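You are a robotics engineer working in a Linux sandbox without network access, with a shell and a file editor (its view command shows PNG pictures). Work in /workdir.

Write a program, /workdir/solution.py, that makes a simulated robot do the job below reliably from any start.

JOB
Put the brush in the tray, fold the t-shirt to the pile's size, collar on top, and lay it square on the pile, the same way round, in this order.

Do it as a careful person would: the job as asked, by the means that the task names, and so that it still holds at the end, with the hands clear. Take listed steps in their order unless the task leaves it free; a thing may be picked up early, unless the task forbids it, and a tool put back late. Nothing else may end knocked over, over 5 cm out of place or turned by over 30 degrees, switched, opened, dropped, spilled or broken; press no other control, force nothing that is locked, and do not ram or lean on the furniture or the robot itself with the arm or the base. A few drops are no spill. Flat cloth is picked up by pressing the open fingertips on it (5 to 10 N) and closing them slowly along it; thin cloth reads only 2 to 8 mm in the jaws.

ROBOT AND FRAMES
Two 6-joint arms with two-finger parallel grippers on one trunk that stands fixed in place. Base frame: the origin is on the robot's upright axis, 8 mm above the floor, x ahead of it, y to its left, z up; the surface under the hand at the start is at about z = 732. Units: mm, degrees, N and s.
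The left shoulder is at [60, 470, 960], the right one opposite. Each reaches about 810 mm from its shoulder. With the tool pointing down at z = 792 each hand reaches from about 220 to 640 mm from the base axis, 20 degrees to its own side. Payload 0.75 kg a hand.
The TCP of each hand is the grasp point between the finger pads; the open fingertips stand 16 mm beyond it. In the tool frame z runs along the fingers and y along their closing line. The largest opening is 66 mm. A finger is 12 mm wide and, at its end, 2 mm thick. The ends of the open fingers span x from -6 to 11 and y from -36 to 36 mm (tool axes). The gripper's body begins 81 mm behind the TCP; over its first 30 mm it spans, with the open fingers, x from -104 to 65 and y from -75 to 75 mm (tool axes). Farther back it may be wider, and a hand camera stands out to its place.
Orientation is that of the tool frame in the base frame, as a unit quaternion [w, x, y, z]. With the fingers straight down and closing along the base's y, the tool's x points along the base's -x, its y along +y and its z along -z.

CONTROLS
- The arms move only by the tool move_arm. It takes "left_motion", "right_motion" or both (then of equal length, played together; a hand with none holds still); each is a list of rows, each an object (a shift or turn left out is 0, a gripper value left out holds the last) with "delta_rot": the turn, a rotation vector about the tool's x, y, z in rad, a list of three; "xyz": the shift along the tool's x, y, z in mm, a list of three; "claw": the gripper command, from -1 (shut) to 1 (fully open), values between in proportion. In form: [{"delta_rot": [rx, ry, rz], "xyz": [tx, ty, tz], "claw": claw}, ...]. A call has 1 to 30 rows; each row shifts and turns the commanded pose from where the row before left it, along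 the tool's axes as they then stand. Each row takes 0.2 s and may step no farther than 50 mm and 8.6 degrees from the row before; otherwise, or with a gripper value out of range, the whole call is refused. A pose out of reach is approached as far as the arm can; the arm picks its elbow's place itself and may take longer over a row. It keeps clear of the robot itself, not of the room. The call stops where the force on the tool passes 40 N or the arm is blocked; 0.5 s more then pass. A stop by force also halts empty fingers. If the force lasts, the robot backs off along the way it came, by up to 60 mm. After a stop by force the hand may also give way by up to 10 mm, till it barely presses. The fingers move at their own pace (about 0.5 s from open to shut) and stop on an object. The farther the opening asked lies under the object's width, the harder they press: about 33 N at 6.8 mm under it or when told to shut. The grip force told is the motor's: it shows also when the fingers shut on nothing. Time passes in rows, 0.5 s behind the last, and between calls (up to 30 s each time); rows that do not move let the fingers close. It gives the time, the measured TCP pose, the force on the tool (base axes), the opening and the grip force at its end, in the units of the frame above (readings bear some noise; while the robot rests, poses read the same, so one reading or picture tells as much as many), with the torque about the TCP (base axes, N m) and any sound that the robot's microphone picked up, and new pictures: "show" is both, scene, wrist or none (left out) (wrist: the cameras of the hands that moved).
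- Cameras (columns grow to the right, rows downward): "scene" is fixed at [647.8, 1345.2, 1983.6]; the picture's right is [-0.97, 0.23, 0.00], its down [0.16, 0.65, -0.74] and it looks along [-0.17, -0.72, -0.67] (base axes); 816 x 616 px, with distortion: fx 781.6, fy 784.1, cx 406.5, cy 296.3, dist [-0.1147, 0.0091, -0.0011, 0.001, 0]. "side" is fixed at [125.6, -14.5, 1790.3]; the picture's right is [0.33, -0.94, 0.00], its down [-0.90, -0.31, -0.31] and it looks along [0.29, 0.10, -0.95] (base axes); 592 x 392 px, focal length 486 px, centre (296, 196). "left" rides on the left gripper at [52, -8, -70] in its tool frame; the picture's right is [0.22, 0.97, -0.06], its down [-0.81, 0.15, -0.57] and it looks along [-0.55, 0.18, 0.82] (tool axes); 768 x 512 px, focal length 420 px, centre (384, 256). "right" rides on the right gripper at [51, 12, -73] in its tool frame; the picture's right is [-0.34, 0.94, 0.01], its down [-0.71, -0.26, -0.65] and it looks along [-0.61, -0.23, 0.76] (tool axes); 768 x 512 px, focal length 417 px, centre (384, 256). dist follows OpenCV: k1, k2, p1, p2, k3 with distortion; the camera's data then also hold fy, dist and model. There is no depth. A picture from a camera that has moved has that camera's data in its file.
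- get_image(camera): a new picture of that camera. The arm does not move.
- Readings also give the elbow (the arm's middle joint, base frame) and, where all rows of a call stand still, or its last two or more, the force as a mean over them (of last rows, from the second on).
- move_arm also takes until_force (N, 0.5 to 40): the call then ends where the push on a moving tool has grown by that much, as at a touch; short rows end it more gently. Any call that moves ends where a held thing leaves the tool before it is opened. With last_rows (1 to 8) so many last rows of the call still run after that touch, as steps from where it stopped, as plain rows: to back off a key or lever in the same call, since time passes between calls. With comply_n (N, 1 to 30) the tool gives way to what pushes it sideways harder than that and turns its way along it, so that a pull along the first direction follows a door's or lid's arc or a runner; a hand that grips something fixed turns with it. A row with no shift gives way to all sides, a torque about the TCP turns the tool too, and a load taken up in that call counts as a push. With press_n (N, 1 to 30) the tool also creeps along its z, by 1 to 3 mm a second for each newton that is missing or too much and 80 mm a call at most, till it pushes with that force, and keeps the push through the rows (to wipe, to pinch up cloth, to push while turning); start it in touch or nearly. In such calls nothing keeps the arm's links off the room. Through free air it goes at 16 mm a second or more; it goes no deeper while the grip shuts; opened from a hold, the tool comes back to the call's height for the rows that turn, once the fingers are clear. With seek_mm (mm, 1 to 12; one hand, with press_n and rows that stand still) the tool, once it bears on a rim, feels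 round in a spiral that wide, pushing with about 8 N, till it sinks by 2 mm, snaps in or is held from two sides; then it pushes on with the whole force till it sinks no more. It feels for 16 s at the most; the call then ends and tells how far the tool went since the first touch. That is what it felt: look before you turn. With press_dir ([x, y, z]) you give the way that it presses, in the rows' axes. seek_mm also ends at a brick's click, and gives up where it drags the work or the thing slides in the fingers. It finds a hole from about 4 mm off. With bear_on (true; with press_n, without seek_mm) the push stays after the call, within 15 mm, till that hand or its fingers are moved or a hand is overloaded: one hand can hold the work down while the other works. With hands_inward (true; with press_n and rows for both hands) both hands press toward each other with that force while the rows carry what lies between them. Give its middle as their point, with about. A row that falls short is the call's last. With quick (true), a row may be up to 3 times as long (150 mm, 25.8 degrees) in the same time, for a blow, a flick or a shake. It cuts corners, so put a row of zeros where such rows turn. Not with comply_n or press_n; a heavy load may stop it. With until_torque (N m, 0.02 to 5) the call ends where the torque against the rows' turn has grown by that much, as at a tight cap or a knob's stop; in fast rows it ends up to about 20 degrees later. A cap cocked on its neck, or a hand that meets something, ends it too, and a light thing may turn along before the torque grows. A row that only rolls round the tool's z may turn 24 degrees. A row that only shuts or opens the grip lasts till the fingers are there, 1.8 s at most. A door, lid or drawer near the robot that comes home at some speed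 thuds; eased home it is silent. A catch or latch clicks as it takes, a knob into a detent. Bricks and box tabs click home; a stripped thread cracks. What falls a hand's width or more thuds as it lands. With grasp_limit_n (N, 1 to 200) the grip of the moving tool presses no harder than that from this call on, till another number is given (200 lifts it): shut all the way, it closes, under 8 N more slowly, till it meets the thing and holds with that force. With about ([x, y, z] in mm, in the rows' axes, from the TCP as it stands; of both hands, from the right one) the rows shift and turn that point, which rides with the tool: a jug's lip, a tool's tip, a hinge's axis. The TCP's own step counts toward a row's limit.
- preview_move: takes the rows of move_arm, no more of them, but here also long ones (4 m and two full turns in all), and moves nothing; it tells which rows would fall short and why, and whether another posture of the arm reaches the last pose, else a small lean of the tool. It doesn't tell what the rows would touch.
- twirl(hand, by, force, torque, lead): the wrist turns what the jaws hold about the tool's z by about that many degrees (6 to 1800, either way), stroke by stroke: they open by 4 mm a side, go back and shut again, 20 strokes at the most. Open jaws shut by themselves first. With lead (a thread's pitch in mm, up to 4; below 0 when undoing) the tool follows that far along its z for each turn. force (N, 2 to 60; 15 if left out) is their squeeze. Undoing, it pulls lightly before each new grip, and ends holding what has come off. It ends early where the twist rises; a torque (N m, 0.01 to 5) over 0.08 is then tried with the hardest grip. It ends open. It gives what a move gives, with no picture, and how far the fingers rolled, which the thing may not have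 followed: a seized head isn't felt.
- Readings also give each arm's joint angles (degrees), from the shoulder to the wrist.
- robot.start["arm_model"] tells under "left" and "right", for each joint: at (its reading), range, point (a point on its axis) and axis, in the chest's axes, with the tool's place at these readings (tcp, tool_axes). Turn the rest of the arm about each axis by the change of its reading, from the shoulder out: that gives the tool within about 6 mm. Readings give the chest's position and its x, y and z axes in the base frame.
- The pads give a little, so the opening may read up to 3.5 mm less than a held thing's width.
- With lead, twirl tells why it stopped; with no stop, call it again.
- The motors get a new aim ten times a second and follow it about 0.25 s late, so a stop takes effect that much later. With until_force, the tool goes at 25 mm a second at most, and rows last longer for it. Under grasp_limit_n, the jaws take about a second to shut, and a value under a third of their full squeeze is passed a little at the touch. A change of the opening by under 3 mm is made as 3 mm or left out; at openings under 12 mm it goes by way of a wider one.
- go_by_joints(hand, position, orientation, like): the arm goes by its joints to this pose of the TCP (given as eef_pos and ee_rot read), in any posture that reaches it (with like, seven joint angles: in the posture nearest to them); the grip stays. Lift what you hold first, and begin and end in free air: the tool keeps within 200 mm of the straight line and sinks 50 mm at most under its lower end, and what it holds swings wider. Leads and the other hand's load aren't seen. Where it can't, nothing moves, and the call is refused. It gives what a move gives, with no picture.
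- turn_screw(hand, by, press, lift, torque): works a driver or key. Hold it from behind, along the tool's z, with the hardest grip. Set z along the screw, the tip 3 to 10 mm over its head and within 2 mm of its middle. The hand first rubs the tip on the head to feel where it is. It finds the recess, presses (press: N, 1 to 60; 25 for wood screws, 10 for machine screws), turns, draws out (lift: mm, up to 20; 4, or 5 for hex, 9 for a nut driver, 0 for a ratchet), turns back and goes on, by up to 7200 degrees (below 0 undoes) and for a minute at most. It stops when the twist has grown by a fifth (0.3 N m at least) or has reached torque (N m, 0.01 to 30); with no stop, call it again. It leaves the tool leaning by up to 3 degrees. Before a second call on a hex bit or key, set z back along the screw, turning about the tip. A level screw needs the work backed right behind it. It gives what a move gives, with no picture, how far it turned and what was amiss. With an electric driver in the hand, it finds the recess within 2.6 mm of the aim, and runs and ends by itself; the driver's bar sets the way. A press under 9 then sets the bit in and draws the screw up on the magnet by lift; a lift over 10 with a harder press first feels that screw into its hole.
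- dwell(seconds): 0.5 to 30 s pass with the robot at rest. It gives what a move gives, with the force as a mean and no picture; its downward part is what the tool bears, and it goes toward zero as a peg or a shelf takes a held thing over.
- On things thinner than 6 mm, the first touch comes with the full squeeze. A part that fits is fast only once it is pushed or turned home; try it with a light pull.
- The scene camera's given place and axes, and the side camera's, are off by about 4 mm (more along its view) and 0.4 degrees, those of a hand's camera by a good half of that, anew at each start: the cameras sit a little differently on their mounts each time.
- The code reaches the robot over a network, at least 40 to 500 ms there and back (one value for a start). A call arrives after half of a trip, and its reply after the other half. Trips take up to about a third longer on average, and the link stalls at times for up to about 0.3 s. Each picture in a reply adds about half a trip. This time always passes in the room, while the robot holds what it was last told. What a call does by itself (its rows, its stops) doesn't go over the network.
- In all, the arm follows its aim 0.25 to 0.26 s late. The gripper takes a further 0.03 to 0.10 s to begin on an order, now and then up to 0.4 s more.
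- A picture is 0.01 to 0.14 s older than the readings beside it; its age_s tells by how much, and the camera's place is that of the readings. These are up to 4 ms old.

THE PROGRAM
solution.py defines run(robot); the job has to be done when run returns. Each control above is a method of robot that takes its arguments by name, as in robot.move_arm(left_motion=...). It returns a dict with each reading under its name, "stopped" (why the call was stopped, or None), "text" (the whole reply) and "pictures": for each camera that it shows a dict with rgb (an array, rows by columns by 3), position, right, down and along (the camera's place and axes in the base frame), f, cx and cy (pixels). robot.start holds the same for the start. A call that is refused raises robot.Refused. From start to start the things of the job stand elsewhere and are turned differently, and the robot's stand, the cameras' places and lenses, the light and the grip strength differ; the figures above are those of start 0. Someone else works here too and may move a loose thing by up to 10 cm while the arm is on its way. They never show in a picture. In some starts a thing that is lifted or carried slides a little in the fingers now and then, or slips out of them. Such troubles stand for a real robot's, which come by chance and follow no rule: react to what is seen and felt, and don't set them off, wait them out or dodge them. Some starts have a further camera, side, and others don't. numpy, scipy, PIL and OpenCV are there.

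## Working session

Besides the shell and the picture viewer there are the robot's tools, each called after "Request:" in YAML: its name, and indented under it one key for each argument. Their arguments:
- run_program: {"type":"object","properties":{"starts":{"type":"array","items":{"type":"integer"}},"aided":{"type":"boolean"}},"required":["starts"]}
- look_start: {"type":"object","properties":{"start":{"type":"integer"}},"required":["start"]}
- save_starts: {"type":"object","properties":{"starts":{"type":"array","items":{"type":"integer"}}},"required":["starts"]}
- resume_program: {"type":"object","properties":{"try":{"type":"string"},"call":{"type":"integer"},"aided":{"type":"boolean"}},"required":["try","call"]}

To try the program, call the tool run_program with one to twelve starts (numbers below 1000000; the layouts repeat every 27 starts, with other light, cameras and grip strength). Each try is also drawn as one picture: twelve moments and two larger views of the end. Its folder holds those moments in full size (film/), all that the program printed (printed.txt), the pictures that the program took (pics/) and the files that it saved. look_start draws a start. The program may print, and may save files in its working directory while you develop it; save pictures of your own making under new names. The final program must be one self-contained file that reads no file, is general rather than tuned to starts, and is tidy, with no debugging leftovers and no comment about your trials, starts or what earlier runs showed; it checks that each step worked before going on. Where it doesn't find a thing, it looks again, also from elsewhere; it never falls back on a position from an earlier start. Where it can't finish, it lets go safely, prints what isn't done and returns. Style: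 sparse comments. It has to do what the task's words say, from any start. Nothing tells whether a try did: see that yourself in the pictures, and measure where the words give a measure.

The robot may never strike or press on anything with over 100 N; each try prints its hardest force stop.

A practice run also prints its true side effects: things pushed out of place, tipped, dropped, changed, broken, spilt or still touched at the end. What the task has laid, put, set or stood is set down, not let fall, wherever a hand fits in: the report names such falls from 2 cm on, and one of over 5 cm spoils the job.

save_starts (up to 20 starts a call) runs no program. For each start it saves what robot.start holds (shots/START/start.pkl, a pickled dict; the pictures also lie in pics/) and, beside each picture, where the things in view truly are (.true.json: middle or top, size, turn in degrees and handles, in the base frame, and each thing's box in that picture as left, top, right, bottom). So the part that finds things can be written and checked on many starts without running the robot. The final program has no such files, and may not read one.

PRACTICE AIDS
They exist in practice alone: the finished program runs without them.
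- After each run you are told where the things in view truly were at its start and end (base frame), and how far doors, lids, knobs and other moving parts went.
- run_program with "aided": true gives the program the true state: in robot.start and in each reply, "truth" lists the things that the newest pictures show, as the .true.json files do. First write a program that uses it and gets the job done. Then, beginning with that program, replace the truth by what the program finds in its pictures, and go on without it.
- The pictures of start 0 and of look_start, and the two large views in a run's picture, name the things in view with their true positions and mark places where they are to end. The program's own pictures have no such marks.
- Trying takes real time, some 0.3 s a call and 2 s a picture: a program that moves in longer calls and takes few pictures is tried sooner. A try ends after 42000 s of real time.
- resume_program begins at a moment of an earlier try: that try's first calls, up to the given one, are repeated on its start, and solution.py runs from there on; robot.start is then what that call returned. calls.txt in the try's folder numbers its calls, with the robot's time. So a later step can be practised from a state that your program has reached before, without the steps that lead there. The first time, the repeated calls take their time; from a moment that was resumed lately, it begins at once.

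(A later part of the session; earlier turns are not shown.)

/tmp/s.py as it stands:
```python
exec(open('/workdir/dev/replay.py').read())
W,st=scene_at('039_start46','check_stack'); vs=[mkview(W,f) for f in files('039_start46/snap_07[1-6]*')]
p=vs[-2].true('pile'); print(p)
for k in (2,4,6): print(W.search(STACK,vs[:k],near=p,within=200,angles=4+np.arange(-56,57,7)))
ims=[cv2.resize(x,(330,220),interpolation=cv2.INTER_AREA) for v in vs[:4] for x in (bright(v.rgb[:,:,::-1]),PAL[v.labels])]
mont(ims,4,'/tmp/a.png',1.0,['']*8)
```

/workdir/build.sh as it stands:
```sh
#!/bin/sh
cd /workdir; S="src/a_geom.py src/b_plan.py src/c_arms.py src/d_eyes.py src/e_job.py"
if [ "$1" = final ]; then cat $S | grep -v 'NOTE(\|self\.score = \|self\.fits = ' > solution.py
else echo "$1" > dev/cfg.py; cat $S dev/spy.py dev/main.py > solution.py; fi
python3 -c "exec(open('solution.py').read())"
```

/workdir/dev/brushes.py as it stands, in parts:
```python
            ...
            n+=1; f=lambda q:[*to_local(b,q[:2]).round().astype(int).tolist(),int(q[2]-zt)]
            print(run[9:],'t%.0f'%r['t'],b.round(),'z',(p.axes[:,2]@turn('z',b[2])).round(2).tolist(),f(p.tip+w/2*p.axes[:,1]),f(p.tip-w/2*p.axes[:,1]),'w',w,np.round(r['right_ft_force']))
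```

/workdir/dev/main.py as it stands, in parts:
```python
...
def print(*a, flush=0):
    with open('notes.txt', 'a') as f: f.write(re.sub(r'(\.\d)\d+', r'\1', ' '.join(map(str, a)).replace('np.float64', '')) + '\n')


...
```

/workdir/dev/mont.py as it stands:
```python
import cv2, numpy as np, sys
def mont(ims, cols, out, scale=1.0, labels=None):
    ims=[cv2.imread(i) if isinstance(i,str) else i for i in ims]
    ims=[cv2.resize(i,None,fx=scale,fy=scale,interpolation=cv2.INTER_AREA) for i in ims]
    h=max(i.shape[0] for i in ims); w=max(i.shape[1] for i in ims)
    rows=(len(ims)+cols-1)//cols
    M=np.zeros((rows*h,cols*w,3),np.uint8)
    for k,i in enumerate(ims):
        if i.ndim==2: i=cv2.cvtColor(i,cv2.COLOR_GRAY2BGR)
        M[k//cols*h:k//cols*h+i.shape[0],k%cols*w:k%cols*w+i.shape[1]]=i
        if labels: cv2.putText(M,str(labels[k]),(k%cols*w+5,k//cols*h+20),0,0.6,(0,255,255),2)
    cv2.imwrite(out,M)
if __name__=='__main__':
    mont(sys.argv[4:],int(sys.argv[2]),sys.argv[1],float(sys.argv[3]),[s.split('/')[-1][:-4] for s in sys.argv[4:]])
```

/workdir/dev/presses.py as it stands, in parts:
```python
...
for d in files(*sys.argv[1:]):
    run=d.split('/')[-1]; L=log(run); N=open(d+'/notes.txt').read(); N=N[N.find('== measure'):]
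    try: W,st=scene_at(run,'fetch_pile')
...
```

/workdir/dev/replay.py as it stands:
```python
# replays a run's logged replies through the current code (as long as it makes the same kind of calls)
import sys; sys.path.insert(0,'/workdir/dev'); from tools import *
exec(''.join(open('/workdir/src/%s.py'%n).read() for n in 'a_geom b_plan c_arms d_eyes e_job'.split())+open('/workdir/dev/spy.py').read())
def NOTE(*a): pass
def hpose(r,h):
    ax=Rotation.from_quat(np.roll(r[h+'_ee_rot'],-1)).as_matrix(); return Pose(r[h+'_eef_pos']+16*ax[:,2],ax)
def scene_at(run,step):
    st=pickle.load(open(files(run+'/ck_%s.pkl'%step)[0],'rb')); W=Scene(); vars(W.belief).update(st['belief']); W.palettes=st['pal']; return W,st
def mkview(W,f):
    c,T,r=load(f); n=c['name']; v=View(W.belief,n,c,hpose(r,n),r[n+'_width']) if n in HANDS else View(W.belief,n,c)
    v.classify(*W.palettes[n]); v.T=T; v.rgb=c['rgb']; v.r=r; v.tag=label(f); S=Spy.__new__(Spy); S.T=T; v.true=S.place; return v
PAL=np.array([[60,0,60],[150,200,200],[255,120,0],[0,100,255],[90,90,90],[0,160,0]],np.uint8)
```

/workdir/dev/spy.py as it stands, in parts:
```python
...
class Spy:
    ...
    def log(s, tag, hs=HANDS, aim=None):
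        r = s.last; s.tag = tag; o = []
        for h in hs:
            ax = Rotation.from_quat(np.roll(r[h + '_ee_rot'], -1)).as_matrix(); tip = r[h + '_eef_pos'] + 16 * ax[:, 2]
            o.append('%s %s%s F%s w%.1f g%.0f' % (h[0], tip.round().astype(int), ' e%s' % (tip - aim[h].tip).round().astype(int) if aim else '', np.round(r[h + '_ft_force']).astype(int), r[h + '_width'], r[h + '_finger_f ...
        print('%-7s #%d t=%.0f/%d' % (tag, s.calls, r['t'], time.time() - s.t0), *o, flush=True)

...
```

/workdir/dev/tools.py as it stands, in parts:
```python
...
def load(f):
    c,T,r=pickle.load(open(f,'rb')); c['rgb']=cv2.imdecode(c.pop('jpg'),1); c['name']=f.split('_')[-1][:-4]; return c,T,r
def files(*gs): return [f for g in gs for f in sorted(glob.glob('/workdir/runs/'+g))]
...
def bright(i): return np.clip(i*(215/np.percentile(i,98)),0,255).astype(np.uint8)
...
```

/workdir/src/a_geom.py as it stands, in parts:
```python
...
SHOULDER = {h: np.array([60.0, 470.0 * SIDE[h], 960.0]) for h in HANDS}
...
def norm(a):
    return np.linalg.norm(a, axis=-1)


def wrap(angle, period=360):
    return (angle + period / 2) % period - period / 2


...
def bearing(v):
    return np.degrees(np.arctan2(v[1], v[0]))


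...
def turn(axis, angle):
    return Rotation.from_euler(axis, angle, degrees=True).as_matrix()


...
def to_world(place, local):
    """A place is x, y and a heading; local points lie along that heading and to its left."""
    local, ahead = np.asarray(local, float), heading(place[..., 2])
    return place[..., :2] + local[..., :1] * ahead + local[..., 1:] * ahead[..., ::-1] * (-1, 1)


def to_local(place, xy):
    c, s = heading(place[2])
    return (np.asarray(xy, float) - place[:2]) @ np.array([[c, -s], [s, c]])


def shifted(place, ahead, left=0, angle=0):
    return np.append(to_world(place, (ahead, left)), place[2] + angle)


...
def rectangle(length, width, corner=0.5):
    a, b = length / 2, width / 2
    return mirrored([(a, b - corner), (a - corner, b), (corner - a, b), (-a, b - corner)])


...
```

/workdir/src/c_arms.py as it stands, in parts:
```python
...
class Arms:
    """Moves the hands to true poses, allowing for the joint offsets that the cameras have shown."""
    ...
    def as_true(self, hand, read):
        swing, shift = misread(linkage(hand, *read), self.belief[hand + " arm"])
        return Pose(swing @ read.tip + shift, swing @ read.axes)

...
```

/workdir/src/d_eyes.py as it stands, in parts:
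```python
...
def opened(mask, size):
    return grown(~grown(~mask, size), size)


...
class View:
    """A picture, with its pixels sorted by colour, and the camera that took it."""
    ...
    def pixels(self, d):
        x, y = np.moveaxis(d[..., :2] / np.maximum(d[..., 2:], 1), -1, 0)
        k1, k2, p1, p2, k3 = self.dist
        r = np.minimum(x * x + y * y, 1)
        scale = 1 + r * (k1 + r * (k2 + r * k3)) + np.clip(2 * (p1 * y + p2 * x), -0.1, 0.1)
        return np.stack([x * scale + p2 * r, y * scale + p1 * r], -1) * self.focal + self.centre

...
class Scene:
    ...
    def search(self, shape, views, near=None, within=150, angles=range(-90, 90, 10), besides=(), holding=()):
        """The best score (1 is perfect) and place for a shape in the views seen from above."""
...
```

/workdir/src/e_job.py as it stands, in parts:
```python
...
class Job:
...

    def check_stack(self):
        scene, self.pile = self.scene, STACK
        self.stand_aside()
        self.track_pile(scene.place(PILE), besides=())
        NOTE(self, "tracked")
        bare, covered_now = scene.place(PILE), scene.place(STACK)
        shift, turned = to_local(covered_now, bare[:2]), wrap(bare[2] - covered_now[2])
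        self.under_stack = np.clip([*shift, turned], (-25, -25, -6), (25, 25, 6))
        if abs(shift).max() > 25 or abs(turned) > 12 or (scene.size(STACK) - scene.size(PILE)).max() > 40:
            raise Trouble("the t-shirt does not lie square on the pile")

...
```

View /workdir/runs/057_start218/film.png

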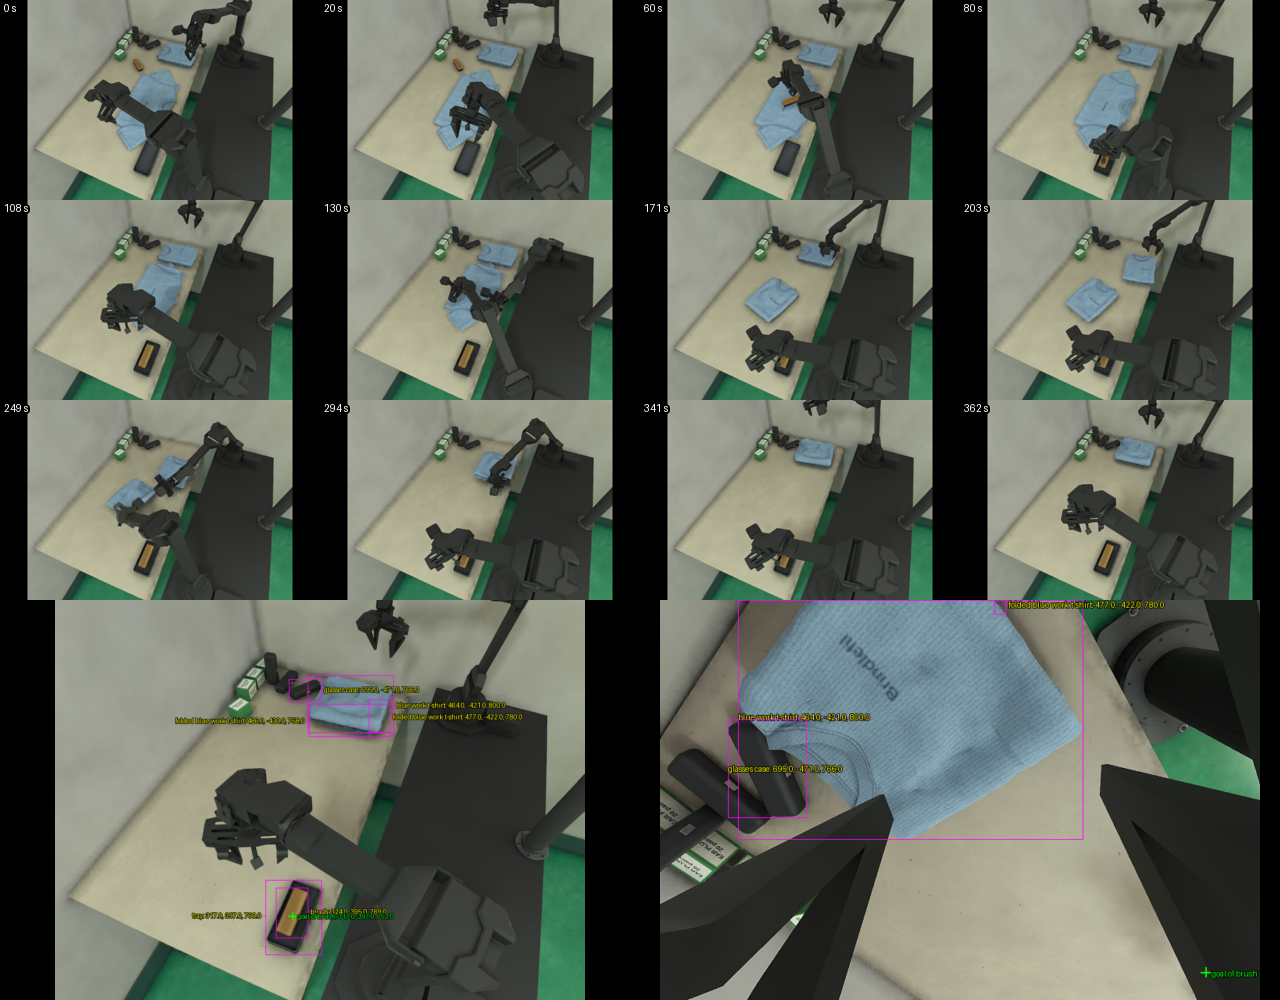

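```bash
cd /workdir && cat runs/057_start205/pics/314_right.json | head -c 900; echo; cat runs/057_start205/pics/316_side.json | head -c 600; echo; cat dev/ends.py; python3 dev/ends.py '052*'; cat dev/tools.py
```

```text
{"position": [303.6, -442.9, 1192.1], "right": [0.9789, -0.1837, 0.0892], "down": [-0.1996, -0.9527, 0.2293], "along": [0.0429, -0.2423, -0.9693], "f": 362.4, "cx": 384.0, "cy": 256.0, "age_s": 0.035}
{"position": [251.6, 108.3, 1801.3], "right": [-0.015, -0.9999, 0.0], "down": [-0.9954, 0.0149, -0.0945], "along": [0.0944, -0.0014, -0.9955], "f": 360.0, "cx": 296.0, "cy": 196.0, "age_s": 0.041}
# final state of the shirt against the top body of the pile, and pictures from above
exec(open('/workdir/dev/replay.py').read())
for d in files(*sys.argv[1:]):
    run=d.split('/')[-1]; o=[]
    for f in files(run+'/snap_*_stacked_scene.pkl')[-1:]+files(run+'/snap_*.pkl')[-1:]:
        c,T,r=load(f); S=Spy.__new__(Spy); S.T=T; s=T['shirt']; p=S.place('pile'); zt=T['pile']['foot_top_z'][1]
        g=lambda q:to_local(p,q[:2]).round().astype(int).tolist()
        cs=sorted(map(g,s['corners']),key=lambda q:(q[1]>0,q[0]>0))
        o.append('ac %4d %4d %3d %3d'%tuple(q[1] for q in cs)+' al %d %d %d %d'%tuple(q[0] for q in cs)+' nk %d,%3d'%tuple(g(s['neck']))+' hem %d'%max(g(q)[0] for q in s['own_corners'])+' top %d'%(s['top_z']-zt))
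    q=S.place('pile0'); print(run[:3],run[9:],' | '.join(o),'low',g(q),round(wrap(q[2]-p[2])))
052 112 ac  -96 -112  94 122 al -151 117 -141 133 nk 135, -4 hem 118 top 43 | ac  -95 -112  95 122 al -150 116 -142 134 nk 136, -4 hem 118 top 43 low [9, -13] -4
052 117 ac -104 -125 103 113 al -146 126 -141 131 nk 139,-15 hem 140 top 45 | ac -103 -125 105 114 al -147 126 -140 131 nk 139,-14 hem 141 top 46 low [11, -6] -3
052 118 ac -113 -116 102 127 al -137 118 -151 117 nk 131, -6 hem 110 top 42 | ac -113 -116 101 127 al -139 119 -151 118 nk 132, -5 hem 110 top 42 low [15, -3] -3
052 120 ac -114 -119 115 120 al -146 117 -140 123 nk 135, -7 hem 118 top 34 | ac -112 -121 117 120 al -149 116 -138 125 nk 135, -8 hem 118 top 34 low [11, -8] -3
052 121 ac -118 -124 103 110 al -139 113 -135 126 nk 133, -4 hem 121 top 40 | ac -120 -125 104 111 al -140 116 -134 126 nk 135, -3 hem 122 top 40 low [11, -6] -3
052 122 ac -118 -123 106 118 al -139 130 -148 125 nk 139, -8 hem 133 top 45 | ac -117 -121 106 120 al -140 131 -148 124 nk 139, -6 hem 133 top 45 low [11, -9] -2
052 125 ac -107 -125 114 118 al -154 112 -146 104 nk 125, -5 hem 120 top 50 | ac -105 -126 115 119 al -153 114 -145 106 nk 128, -3 hem 122 top 49 low [23, -3] -8
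052 126 ac -111 -119 117 121 al -139 132 -123 132 nk 146, -4 hem 133 top 34 | ac -110 -118 110 121 al -140 132 -131 132 nk 146, -3 hem 134 top 33 low [11, -9] -2
052 131 ac -104 -112  84 115 al -143 123 -136 137 nk 141, -1 hem 129 top 52 | ac -105 -114  85 114 al -144 123 -135 139 nk 142, -1 hem 130 top 51 low [10, -9] -2
import sys,glob,pickle,cv2,numpy as np
sys.path.insert(0,'/workdir/dev')
from mont import mont
np.set_printoptions(linewidth=200,suppress=True,precision=1)
def load(f):
    c,T,r=pickle.load(open(f,'rb')); c['rgb']=cv2.imdecode(c.pop('jpg'),1); c['name']=f.split('_')[-1][:-4]; return c,T,r
def files(*gs): return [f for g in gs for f in sorted(glob.glob('/workdir/runs/'+g))]
def log(run):
    f=open(files(run+'/log.pkl')[0],'rb'); o=[]
    while True:
        try: o.append(pickle.load(f))
        except EOFError: return o
def label(f): return f.split('/')[-2].split('start')[-1]+' '+f.split('snap_')[-1][:-4]
def bright(i): return np.clip(i*(215/np.percentile(i,98)),0,255).astype(np.uint8)
if __name__=='__main__':
    cols,S=map(int,sys.argv[1:3]); fs=files(*sys.argv[3:])
    mont([bright(cv2.resize(load(f)[0]['rgb'][:,:,::-1],(S,S*2//3),interpolation=cv2.INTER_AREA)) for f in fs],cols,'/tmp/a.png',1.0,[label(f) for f in fs])
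```

```bash
cd /workdir && cat > dev/ends_057.txt <<'E'
204 433 -424 576 -400 438 -423 774 -81
205 356 -450 500 -419 358 -451 770 -73
206 438 -408 582 -372 448 -408 776 -76
210 420 -443 565 -429 434 -439 777 -90
214 470 -423 617 -408 475 -419 780 -84
215 414 -431 558 -407 413 -434 769 -76
216 423 -407 568 -395 425 -404 764 -84
217 346 -402 491 -386 347 -400 775 -80
218 464 -421 611 -422 477 -422 780 -88
219 416 -460 564 -435 428 -456 768 -77
E
cat > dev/judge.py <<'E'
# judge.py RUN [starts]: last pictures of unaided runs from above, in the pile's axes. ends_RUN.txt: start, shirt xy, neck xy, pile xyz yaw
exec(open('/workdir/dev/replay.py').read()); import json
run=sys.argv[1]; ims=[]; labs=[]; K=1.0
L=np.stack(np.meshgrid(np.arange(200,-200,-K),np.arange(165,-165,-K),indexing='ij'),-1)
def top(f,p,z):
    c=json.load(open(f[:-3]+'json')); c['rgb']=cv2.imread(f)[:,:,::-1].copy(); v=View(None,'side',c)
    px=v.pixels((np.insert(to_world(p,L),2,z,-1)-v.position)@v.axes).astype(np.float32)
    return cv2.remap(c['rgb'][:,:,::-1].copy(),px,None,cv2.INTER_CUBIC)
def mask(im):
    b=np.log(cv2.GaussianBlur(im.astype(np.float32),(0,0),1.5)+3); d=b[...,0]-b[...,2]; m=opened(d>np.median(d[150:250,120:200])-0.22,5)
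    n=cv2.connectedComponents(m.astype(np.uint8))[1]; return n==n[200,165]
def draw(im):
    im=bright(im)
    for g,col in ((0,(0,255,0)),(15,(0,0,255))): cv2.rectangle(im,(165-117-g,200-151-g),(165+117+g,200+151+g),col,1)
    return im
for l in open('/workdir/dev/ends_%s.txt'%run):
    s,sx,sy,nx,ny,px,py,pz,yaw=map(int,l.split())
    if sys.argv[2:] and str(s) not in sys.argv[2:]: continue
    p=np.array([px,py,yaw+90.]); d='%s_start%d/pics/'%(run,s); q=p.copy()
    for _ in range(2):
        im=top(files(d+'*right.png')[-1],q,pz+20); P=L[mask(im)]; q=shifted(q,*((P.min(0)+P.max(0))/2-to_local(p,(sx,sy))))
    box=cv2.minAreaRect(P.astype(np.float32))
    print(s,'middle',to_local(p,(sx,sy)).round(),'neck',to_local(p,(nx,ny)).round(),'silhouette',np.sort(box[1]).round())
    sd=files(d+'*side.png') or files(d+'*scene.png')
    ims.append(np.vstack([draw(im),draw(top(sd[-1],p,pz+20))])); labs.append(str(s))
mont(ims,5,'/tmp/a.png',1.0,labs)
E
python3 dev/judge.py 057 204 205 206 210 214 && cp /tmp/a.png /tmp/b.png && python3 dev/judge.py 057 215 216 217 218 219
```

```text
204 middle [-5. -0.] neck [140.   1.] silhouette [238. 310.]
205 middle [-2.  2.] neck [145. -11.] silhouette [247. 300.]
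206 middle [-10.   2.] neck [139.   3.] silhouette [245. 309.]
210 middle [-14.  -4.] neck [131.  10.] silhouette [244. 319.]
214 middle [-5. -3.] neck [142.  -4.] silhouette [240. 309.]
215 middle [2. 3.] neck [147.  -9.] silhouette [241. 300.]
216 middle [-2. -3.] neck [143.  -6.] silhouette [243. 298.]
217 middle [-1. -2.] neck [144. -11.] silhouette [246. 309.]
218 middle [-13.   1.] neck [134.  -5.] silhouette [275. 321.]
219 middle [-13.  -1.] neck [137. -10.] silhouette [249. 322.]
```

View /tmp/b.png

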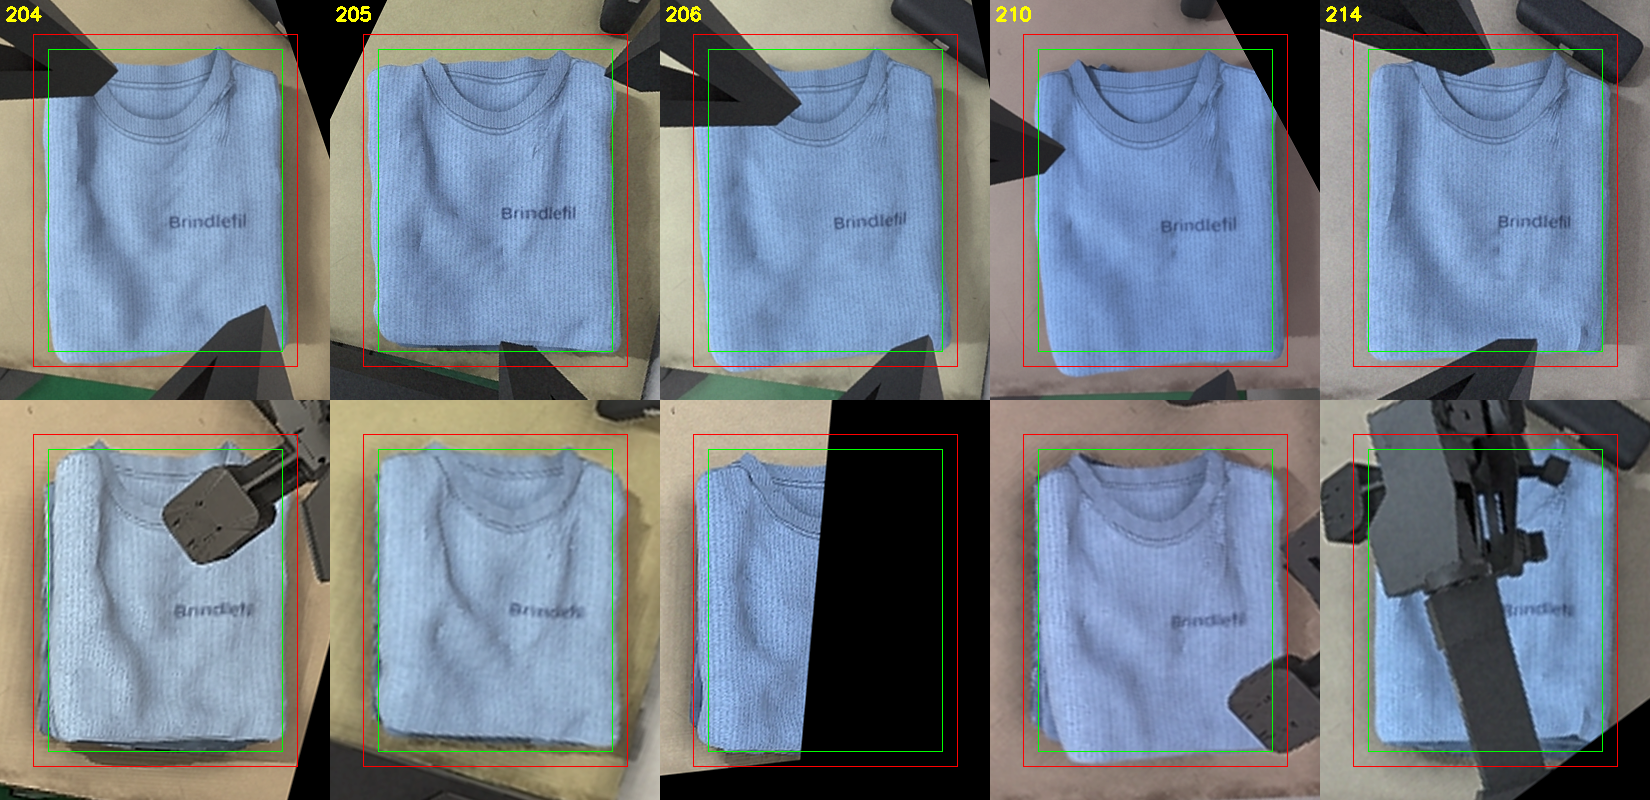

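View /tmp/a.png

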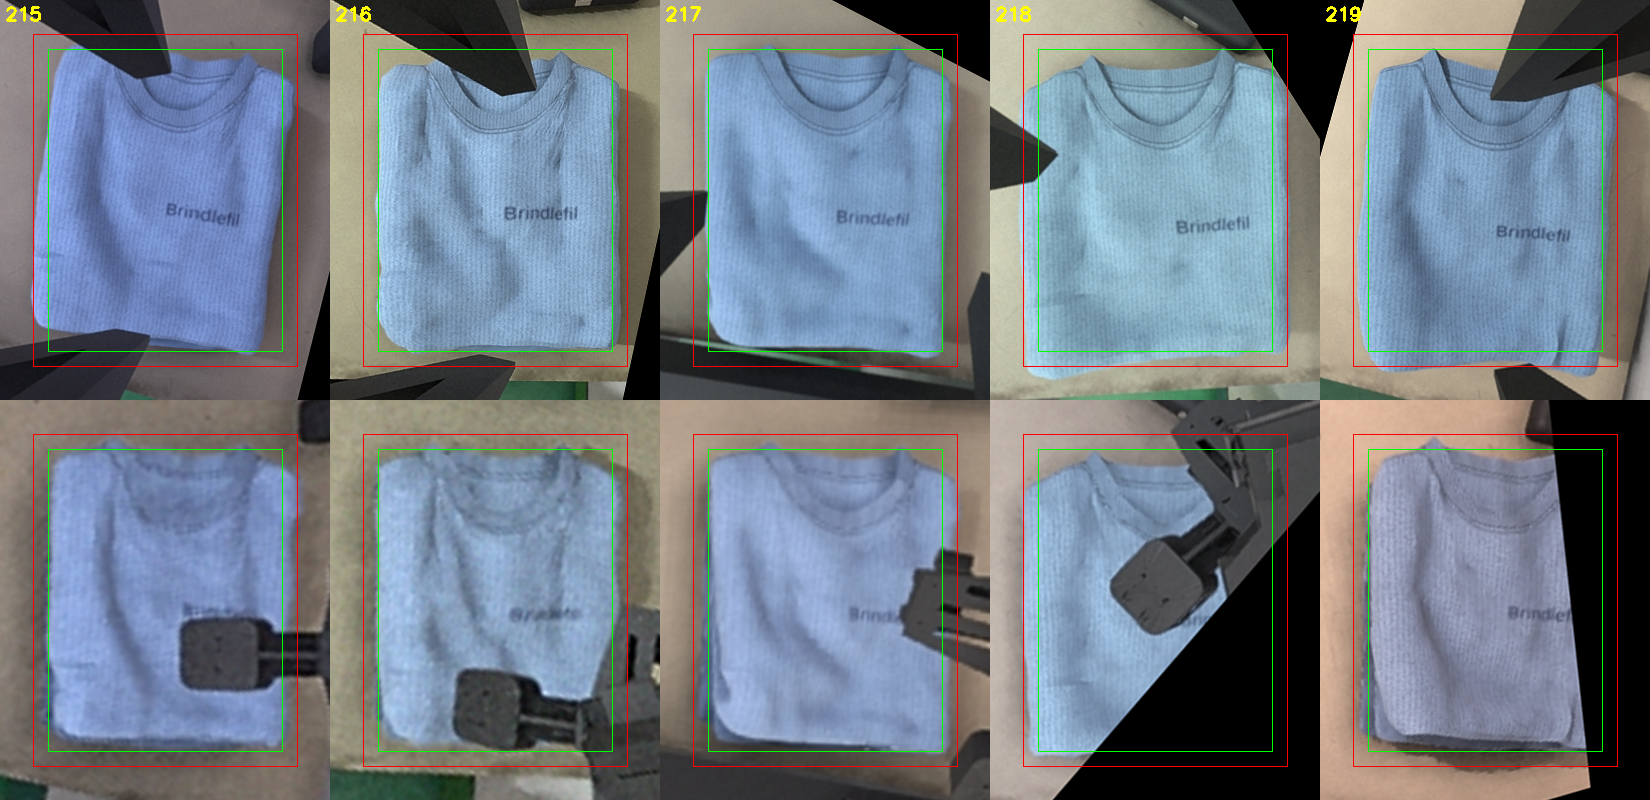

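```bash
cd /workdir; python3 - <<'E'
import re
for s in (205,204,218):
    L=[l.split() for l in open('runs/057_start%d/calls.txt'%s)]
    print(s,' '.join((l[0]+'@'+l[1].split('.')[0]+':' if l[3]!='move_arm' and (i==0 or L[i-1][3]!=l[3]) else '')+{'move_arm':'m','get_image':'i','go_by_joints':'JOINTS','dwell':'DWELL'}[l[3]] for i,l in enumerate(L)).replace('m m','mm').replace('m m','mm').replace('i i','ii').replace('i i','ii'))
E
ls runs/057_start218/pics/*.png | xargs -n1 basename | tr '\n' ' ' | sed 's/.png//g'
```

```text
205 m 2@2:iiii m 7@6:iiii m 12@9:ii m 15@15:iiii m 20@22:i mmmmmmmmmmm 32@39:iii mm 37@49:i mmmmmm 44@61:iii mmmmm 52@69:iii m 56@72:iiii mm 62@77:iii mmmm 69@85:JOINTS m 71@87:iiii mm 77@100:iiii mmmmmmmmm 90@116:DWELL mmmmm 96@130:iiii mm 102@145:iii mmmm 109@157:JOINTS m 111@159:iii mm 116@164:iii mmmm 123@173:JOINTS m 125@175:iii m 129@179:iii mmmm 136@188:JOINTS m 138@191:iii m 142@194:iii mmmm 149@202:JOINTS m 151@205:iii mm 156@213:ii mm 160@219:ii mmmmmmmm 170@235:DWELL mmmmmmm 178@254:iii mmmmmmmmm 190@277:iii mmmm 197@287:JOINTS mm 200@291:iii mmmmmmmm 211@305:iii mmmmm 219@315:JOINTS mm 222@319:iii mmmmm 230@329:JOINTS mm 233@333:iii mmmmm 241@342:JOINTS mm 244@347:iii mmmmmmmm 255@361:iii mmmmmmmmmm 268@379:iii mmmmmmmm 279@394:iii mmmmmmmm 290@408:iii m
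204 m 2@2:iiii m 7@5:iiii m 12@8:ii m 15@13:iiii m 20@19:i mmmmmmmmmmmmmmm 36@39:iii mm 41@48:i mmmmmm 48@59:iii mmmmmm 57@65:iii m 61@68:iiii mm 67@72:iii mmmm 74@79:JOINTS m 76@82:iiii mm 82@93:iiii mmmmmmmmm 95@107:DWELL mmmmm 101@121:iiii mm 107@135:iii mmmmm 115@147:JOINTS m 117@149:iii m 121@152:iii mmmm 128@160:JOINTS m 130@162:iii mm 135@165:iii mmmm 142@174:JOINTS m 144@176:iii mm 149@184:ii mm 153@190:ii mmmmmmmm 163@205:DWELL mmmmmmm 171@223:iii mmmmmmmmmm 184@246:iii mmmmmmmmm 196@261:iii mmmmm 204@270:JOINTS mm 207@274:iii mmmmmmmm 218@287:iii mmmmmmmm 229@300:iii m
218 m 2@3:iiii m 7@7:iiii m 12@12:ii m 15@18:iiii m 20@28:i mmmmmmmmmmmmm 34@50:iii mm 39@60:i mmmmmmm 47@73:iii mmmmmm 56@83:iii m 60@87:iiii mm 66@94:iii mmmm 73@105:JOINTS m 75@107:iiii mm 81@122:iiii mmmmmmmmm 94@140:DWELL mmmmm 100@155:iiii mm 106@170:iii mmmm 113@183:JOINTS m 115@186:iii mm 120@192:iii mmmm 127@204:JOINTS m 129@207:iii m 133@211:iii mmm 139@220:JOINTS m 141@223:iii mm 146@231:ii mm 150@238:ii mmmmmmmm 160@257:DWELL mmmmmmmm 169@278:iii mmmmmmmmmm 182@304:iii mmmmmmm 192@322:iii mmmmmmmmm 204@340:iii mmmmmmmm 215@357:iii m
000_left 000_right 000_scene 000_side 002_left 003_right 004_scene 005_side 007_left 008_right 009_scene 010_side 012_left 013_right 016_left 017_right 018_scene 019_side 022_right 039_right 040_scene 041_side 045_left 055_left 056_scene 057_side 065_left 066_scene 067_side 069_left 070_right 071_scene 072_side 076_right 077_scene 078_side 087_left 088_right 089_scene 090_side 094_left 095_right 096_scene 097_side 116_left 118_right 119_scene 120_side 124_right 125_scene 126_side 134_right 135_scene 136_side 139_right 140_scene 141_side 149_right 150_scene 151_side 153_right 154_scene 155_side 161_right 163_scene 164_side 167_left 168_right 172_left 173_right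 193_right 195_scene 196_side 208_right 209_scene 210_side 219_right 220_scene 221_side 232_right 233_scene 234_side 243_right 244_scene 245_side 
```

View /workdir/runs/057_start205/film.png

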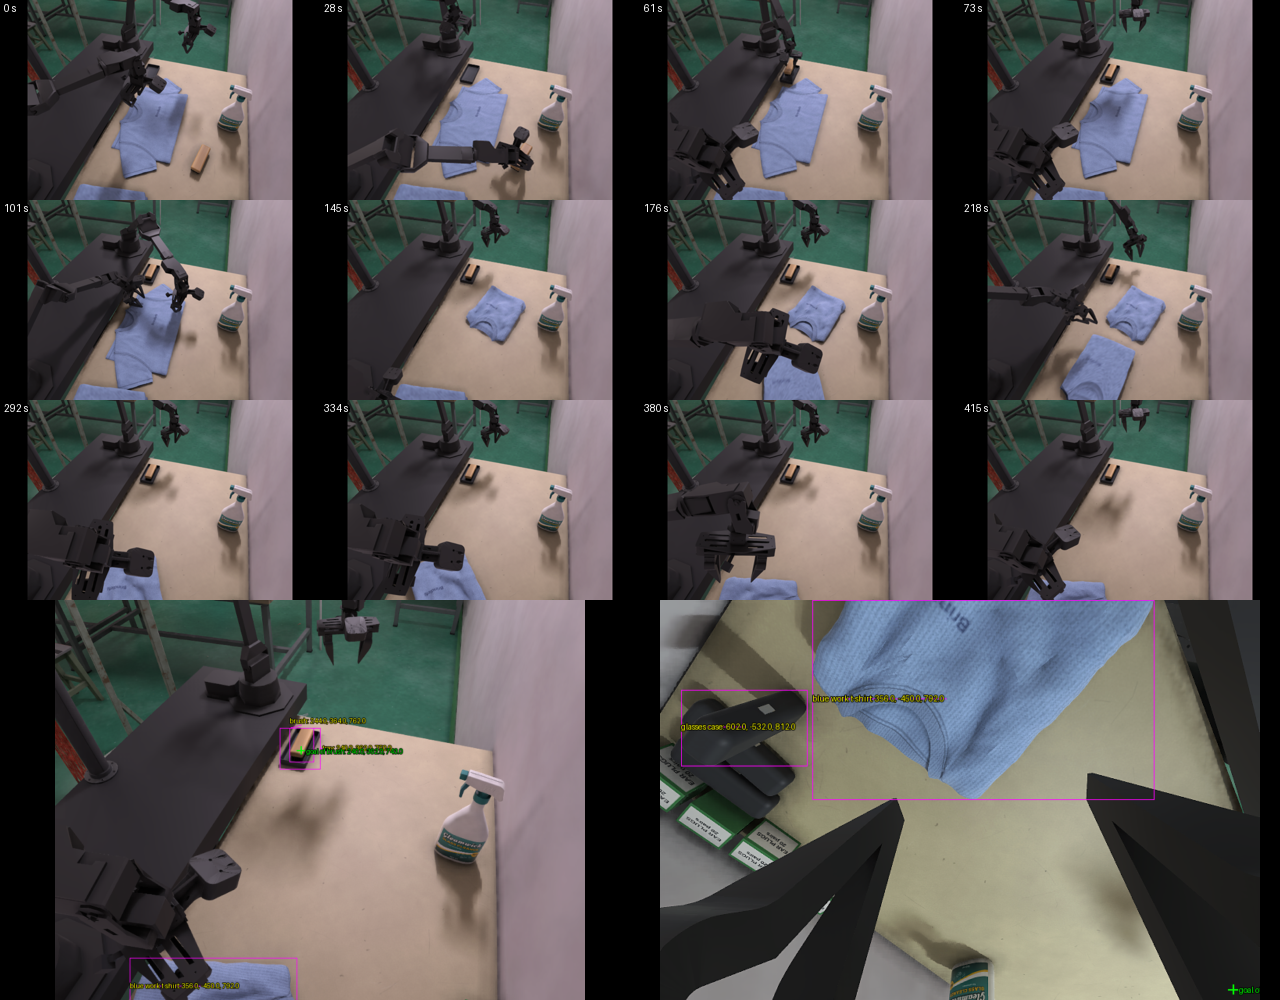

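```bash
cd /workdir && sed -n '/== check_stack/,$p' runs/052_start125/notes.txt | grep -v tracked | cut -c1-200; cat > dev/pushes.py <<'E'
# low poses of the right hand during the push-back: read tip height over the true table, forces, lean
exec(open('/workdir/dev/replay.py').read())
thr=float(sys.argv[1])
for d in files(*sys.argv[2:]):
    run=d.split('/')[-1]; W,st=scene_at(run,'check_stack'); ar=Arms.__new__(Arms); ar.belief=W.belief; zt=st['T']['tray']['foot_top_z'][0]
    t0=float(re.search(r'== check_stack #\d+ t=(\d+)',open(d+'/notes.txt').read())[1]); cur=[]
    for name,kw,r in log(run):
        if r['t']<t0 or name!='move_arm': continue
        p=ar.as_true('right',hpose(r,'right'))
        if p.tip[2]<zt+22: cur.append((p,r))
        elif cur:
            if max(norm(np.array(r['right_ft_force'])) for p,r in cur)>thr or any(r['stopped'] for p,r in cur):
                p0=cur[0][0]; rad=p0.tip[:2]-SHOULDER['right'][:2]
                print(run[9:],'zt%+.0f'%(W.table-zt),'r%d'%norm(rad),'lean r/t',(p0.axes[:,2]@turn('z',bearing(rad)))[:2].round(2).tolist(),'move',wrap(bearing(cur[-1][0].tip-p0.tip)-bearing(rad)).round(),' '.join('z%.0f F%s%s'%(p.tip[2]-W.table,(np.array(r['right_ft_force'])@turn('z',bearing(rad))).round().astype(int).tolist(),'STOP' if r['stopped'] else '') for p,r in cur).replace(', ',','))
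            cur=[]
E
python3 dev/pushes.py 22 '052*'
```

```text
== check_stack #245 t=407/2220 
stroke  #245 t=407/2224 [-146 -81 0] 38 to [450 -280 -65] lean 29
pushed  #249 t=418/2230 r e[-8 6 -5] F[5 15 3] w7.9 g0 [0 0 0]
pushed  #250 t=419/2241 r e[2 -5 -5] F[4 9 3] w7.5 g0 [6 -5 1]
pushed  #251 t=421/2257 r e[0 -1 -5] F[4 7 3] w7.5 g0 [4 -1 1]
stroke  #255 t=425/2267 [152 54 180] 68 to [413 -228 -50] lean 23
pushed  #259 t=434/2271 r e[3 -15 -3] F[10 -4 4] w8.1 g0 [0 0 0]
pushed  #260 t=436/2282 r e[-1 -11 -3] F[-8 -6 7] w8.6 g0 [-2 12 1]
pushed  #261 t=438/2302 r e[0 -5 -3] F[-7 -6 5] w8.5 g0 [-2 14 1]
stroke  #265 t=443/2315 [-146 -54 0] 68 to [454 -266 -34] lean 33
pushed  #269 t=455/2320 r e[-11 9 -2] F[1 13 5] w8.2 g0 [0 0 0]
pushed  #270 t=457/2334 r e[-1 0 -1] F[1 11 4] w7.9 g0 [9 -7 1]
pushed  #271 t=459/2358 r e[2 0 -1] F[0 10 6] w7.9 g0 [10 -7 1]
stroke  #275 t=464/2377 [152 81 180] 38 to [431 -248 -22] lean 30
pushed  #279 t=475/2383 r e[7 -11 -3] F[16 1 3] w6.5 g0 [0 0 0]
pushed  #280 t=477/2399 r e[10 -31 -3] F[12 -5 4] w7.3 g0 [-6 9 1]
pushed  #281 t=479/2424 r e[-7 -2 -3] F[6 -2 5] w7.3 g0 [-14 14 1]
stroke  #285 t=484/2437 [72 -117 90] 26 to [409 -233 -13] lean 29
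pushed  #289 t=493/2444 r e[-8 -15 -2] F[-20 -11 24] w10.1 g4 [0 0 0]
   ! 290 pushed ['stopped in row 3 (right hand): the force on the tool passed its limit at 48 N (the readings are from after the stop); the commanded pose is now the measured one']
stroke  #295 t=501/2454 [-96 117 -90] 104 to [410 -354 23] lean 23
pushed  #299 t=509/2458 r e[-3 4 -5] F[9 12 3] w7.8 g0 [0 0 0]
pushed  #300 t=511/2478 r e[1 -6 -5] F[4 6 2] w7.5 g0 [2 -4 1]
pushed  #301 t=513/2505 r e[-1 0 -4] F[4 6 4] w7.5 g0 [1 1 1]
pushed  #302 t=515/2536 r e[-3 4 -4] F[2 6 0] w7.8 g0 [2 1 1]
stroke  #306 t=520/2557 [24 117 -90] 52 to [432 -413 12] lean 34
pushed  #310 t=528/2561 r e[-7 10 -6] F[3 9 2] w7.7 g0 [0 0 0]
pushed  #311 t=529/2567 r e[-5 7 -6] F[2 11 1] w7.5 g0 [6 -8 1]
pushed  #312 t=531/2588 r e[3 -4 -6] F[0 4 -1] w7.5 g0 [10 -14 1]
== return_pile #317 t=538/2604 
== leave_off #319 t=543/2606 Traceback (most recent call last):
  File "/workdir/dev/pushes.py", line 6, in <module>
    t0=float(re.search(r'== check_stack #\d+ t=(\d+)',open(d+'/notes.txt').read())[1]); cur=[]
             ^^
NameError: name 're' is not defined. Did you forget to import 're'?
```

```bash
cd /workdir && sed -i 's/^thr=/import re; thr=/' dev/pushes.py; python3 dev/pushes.py 20 '052*' | cut -c1-230; ./build.sh "dict()"
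```

```text
125 zt-0 r358 lean r/t [0.41, 0.25] move 24.0 z7 F[0,1,2] z5 F[-5,2,2] z4 F[-22,-8,24] z4 F[4,1,-2]STOP
```

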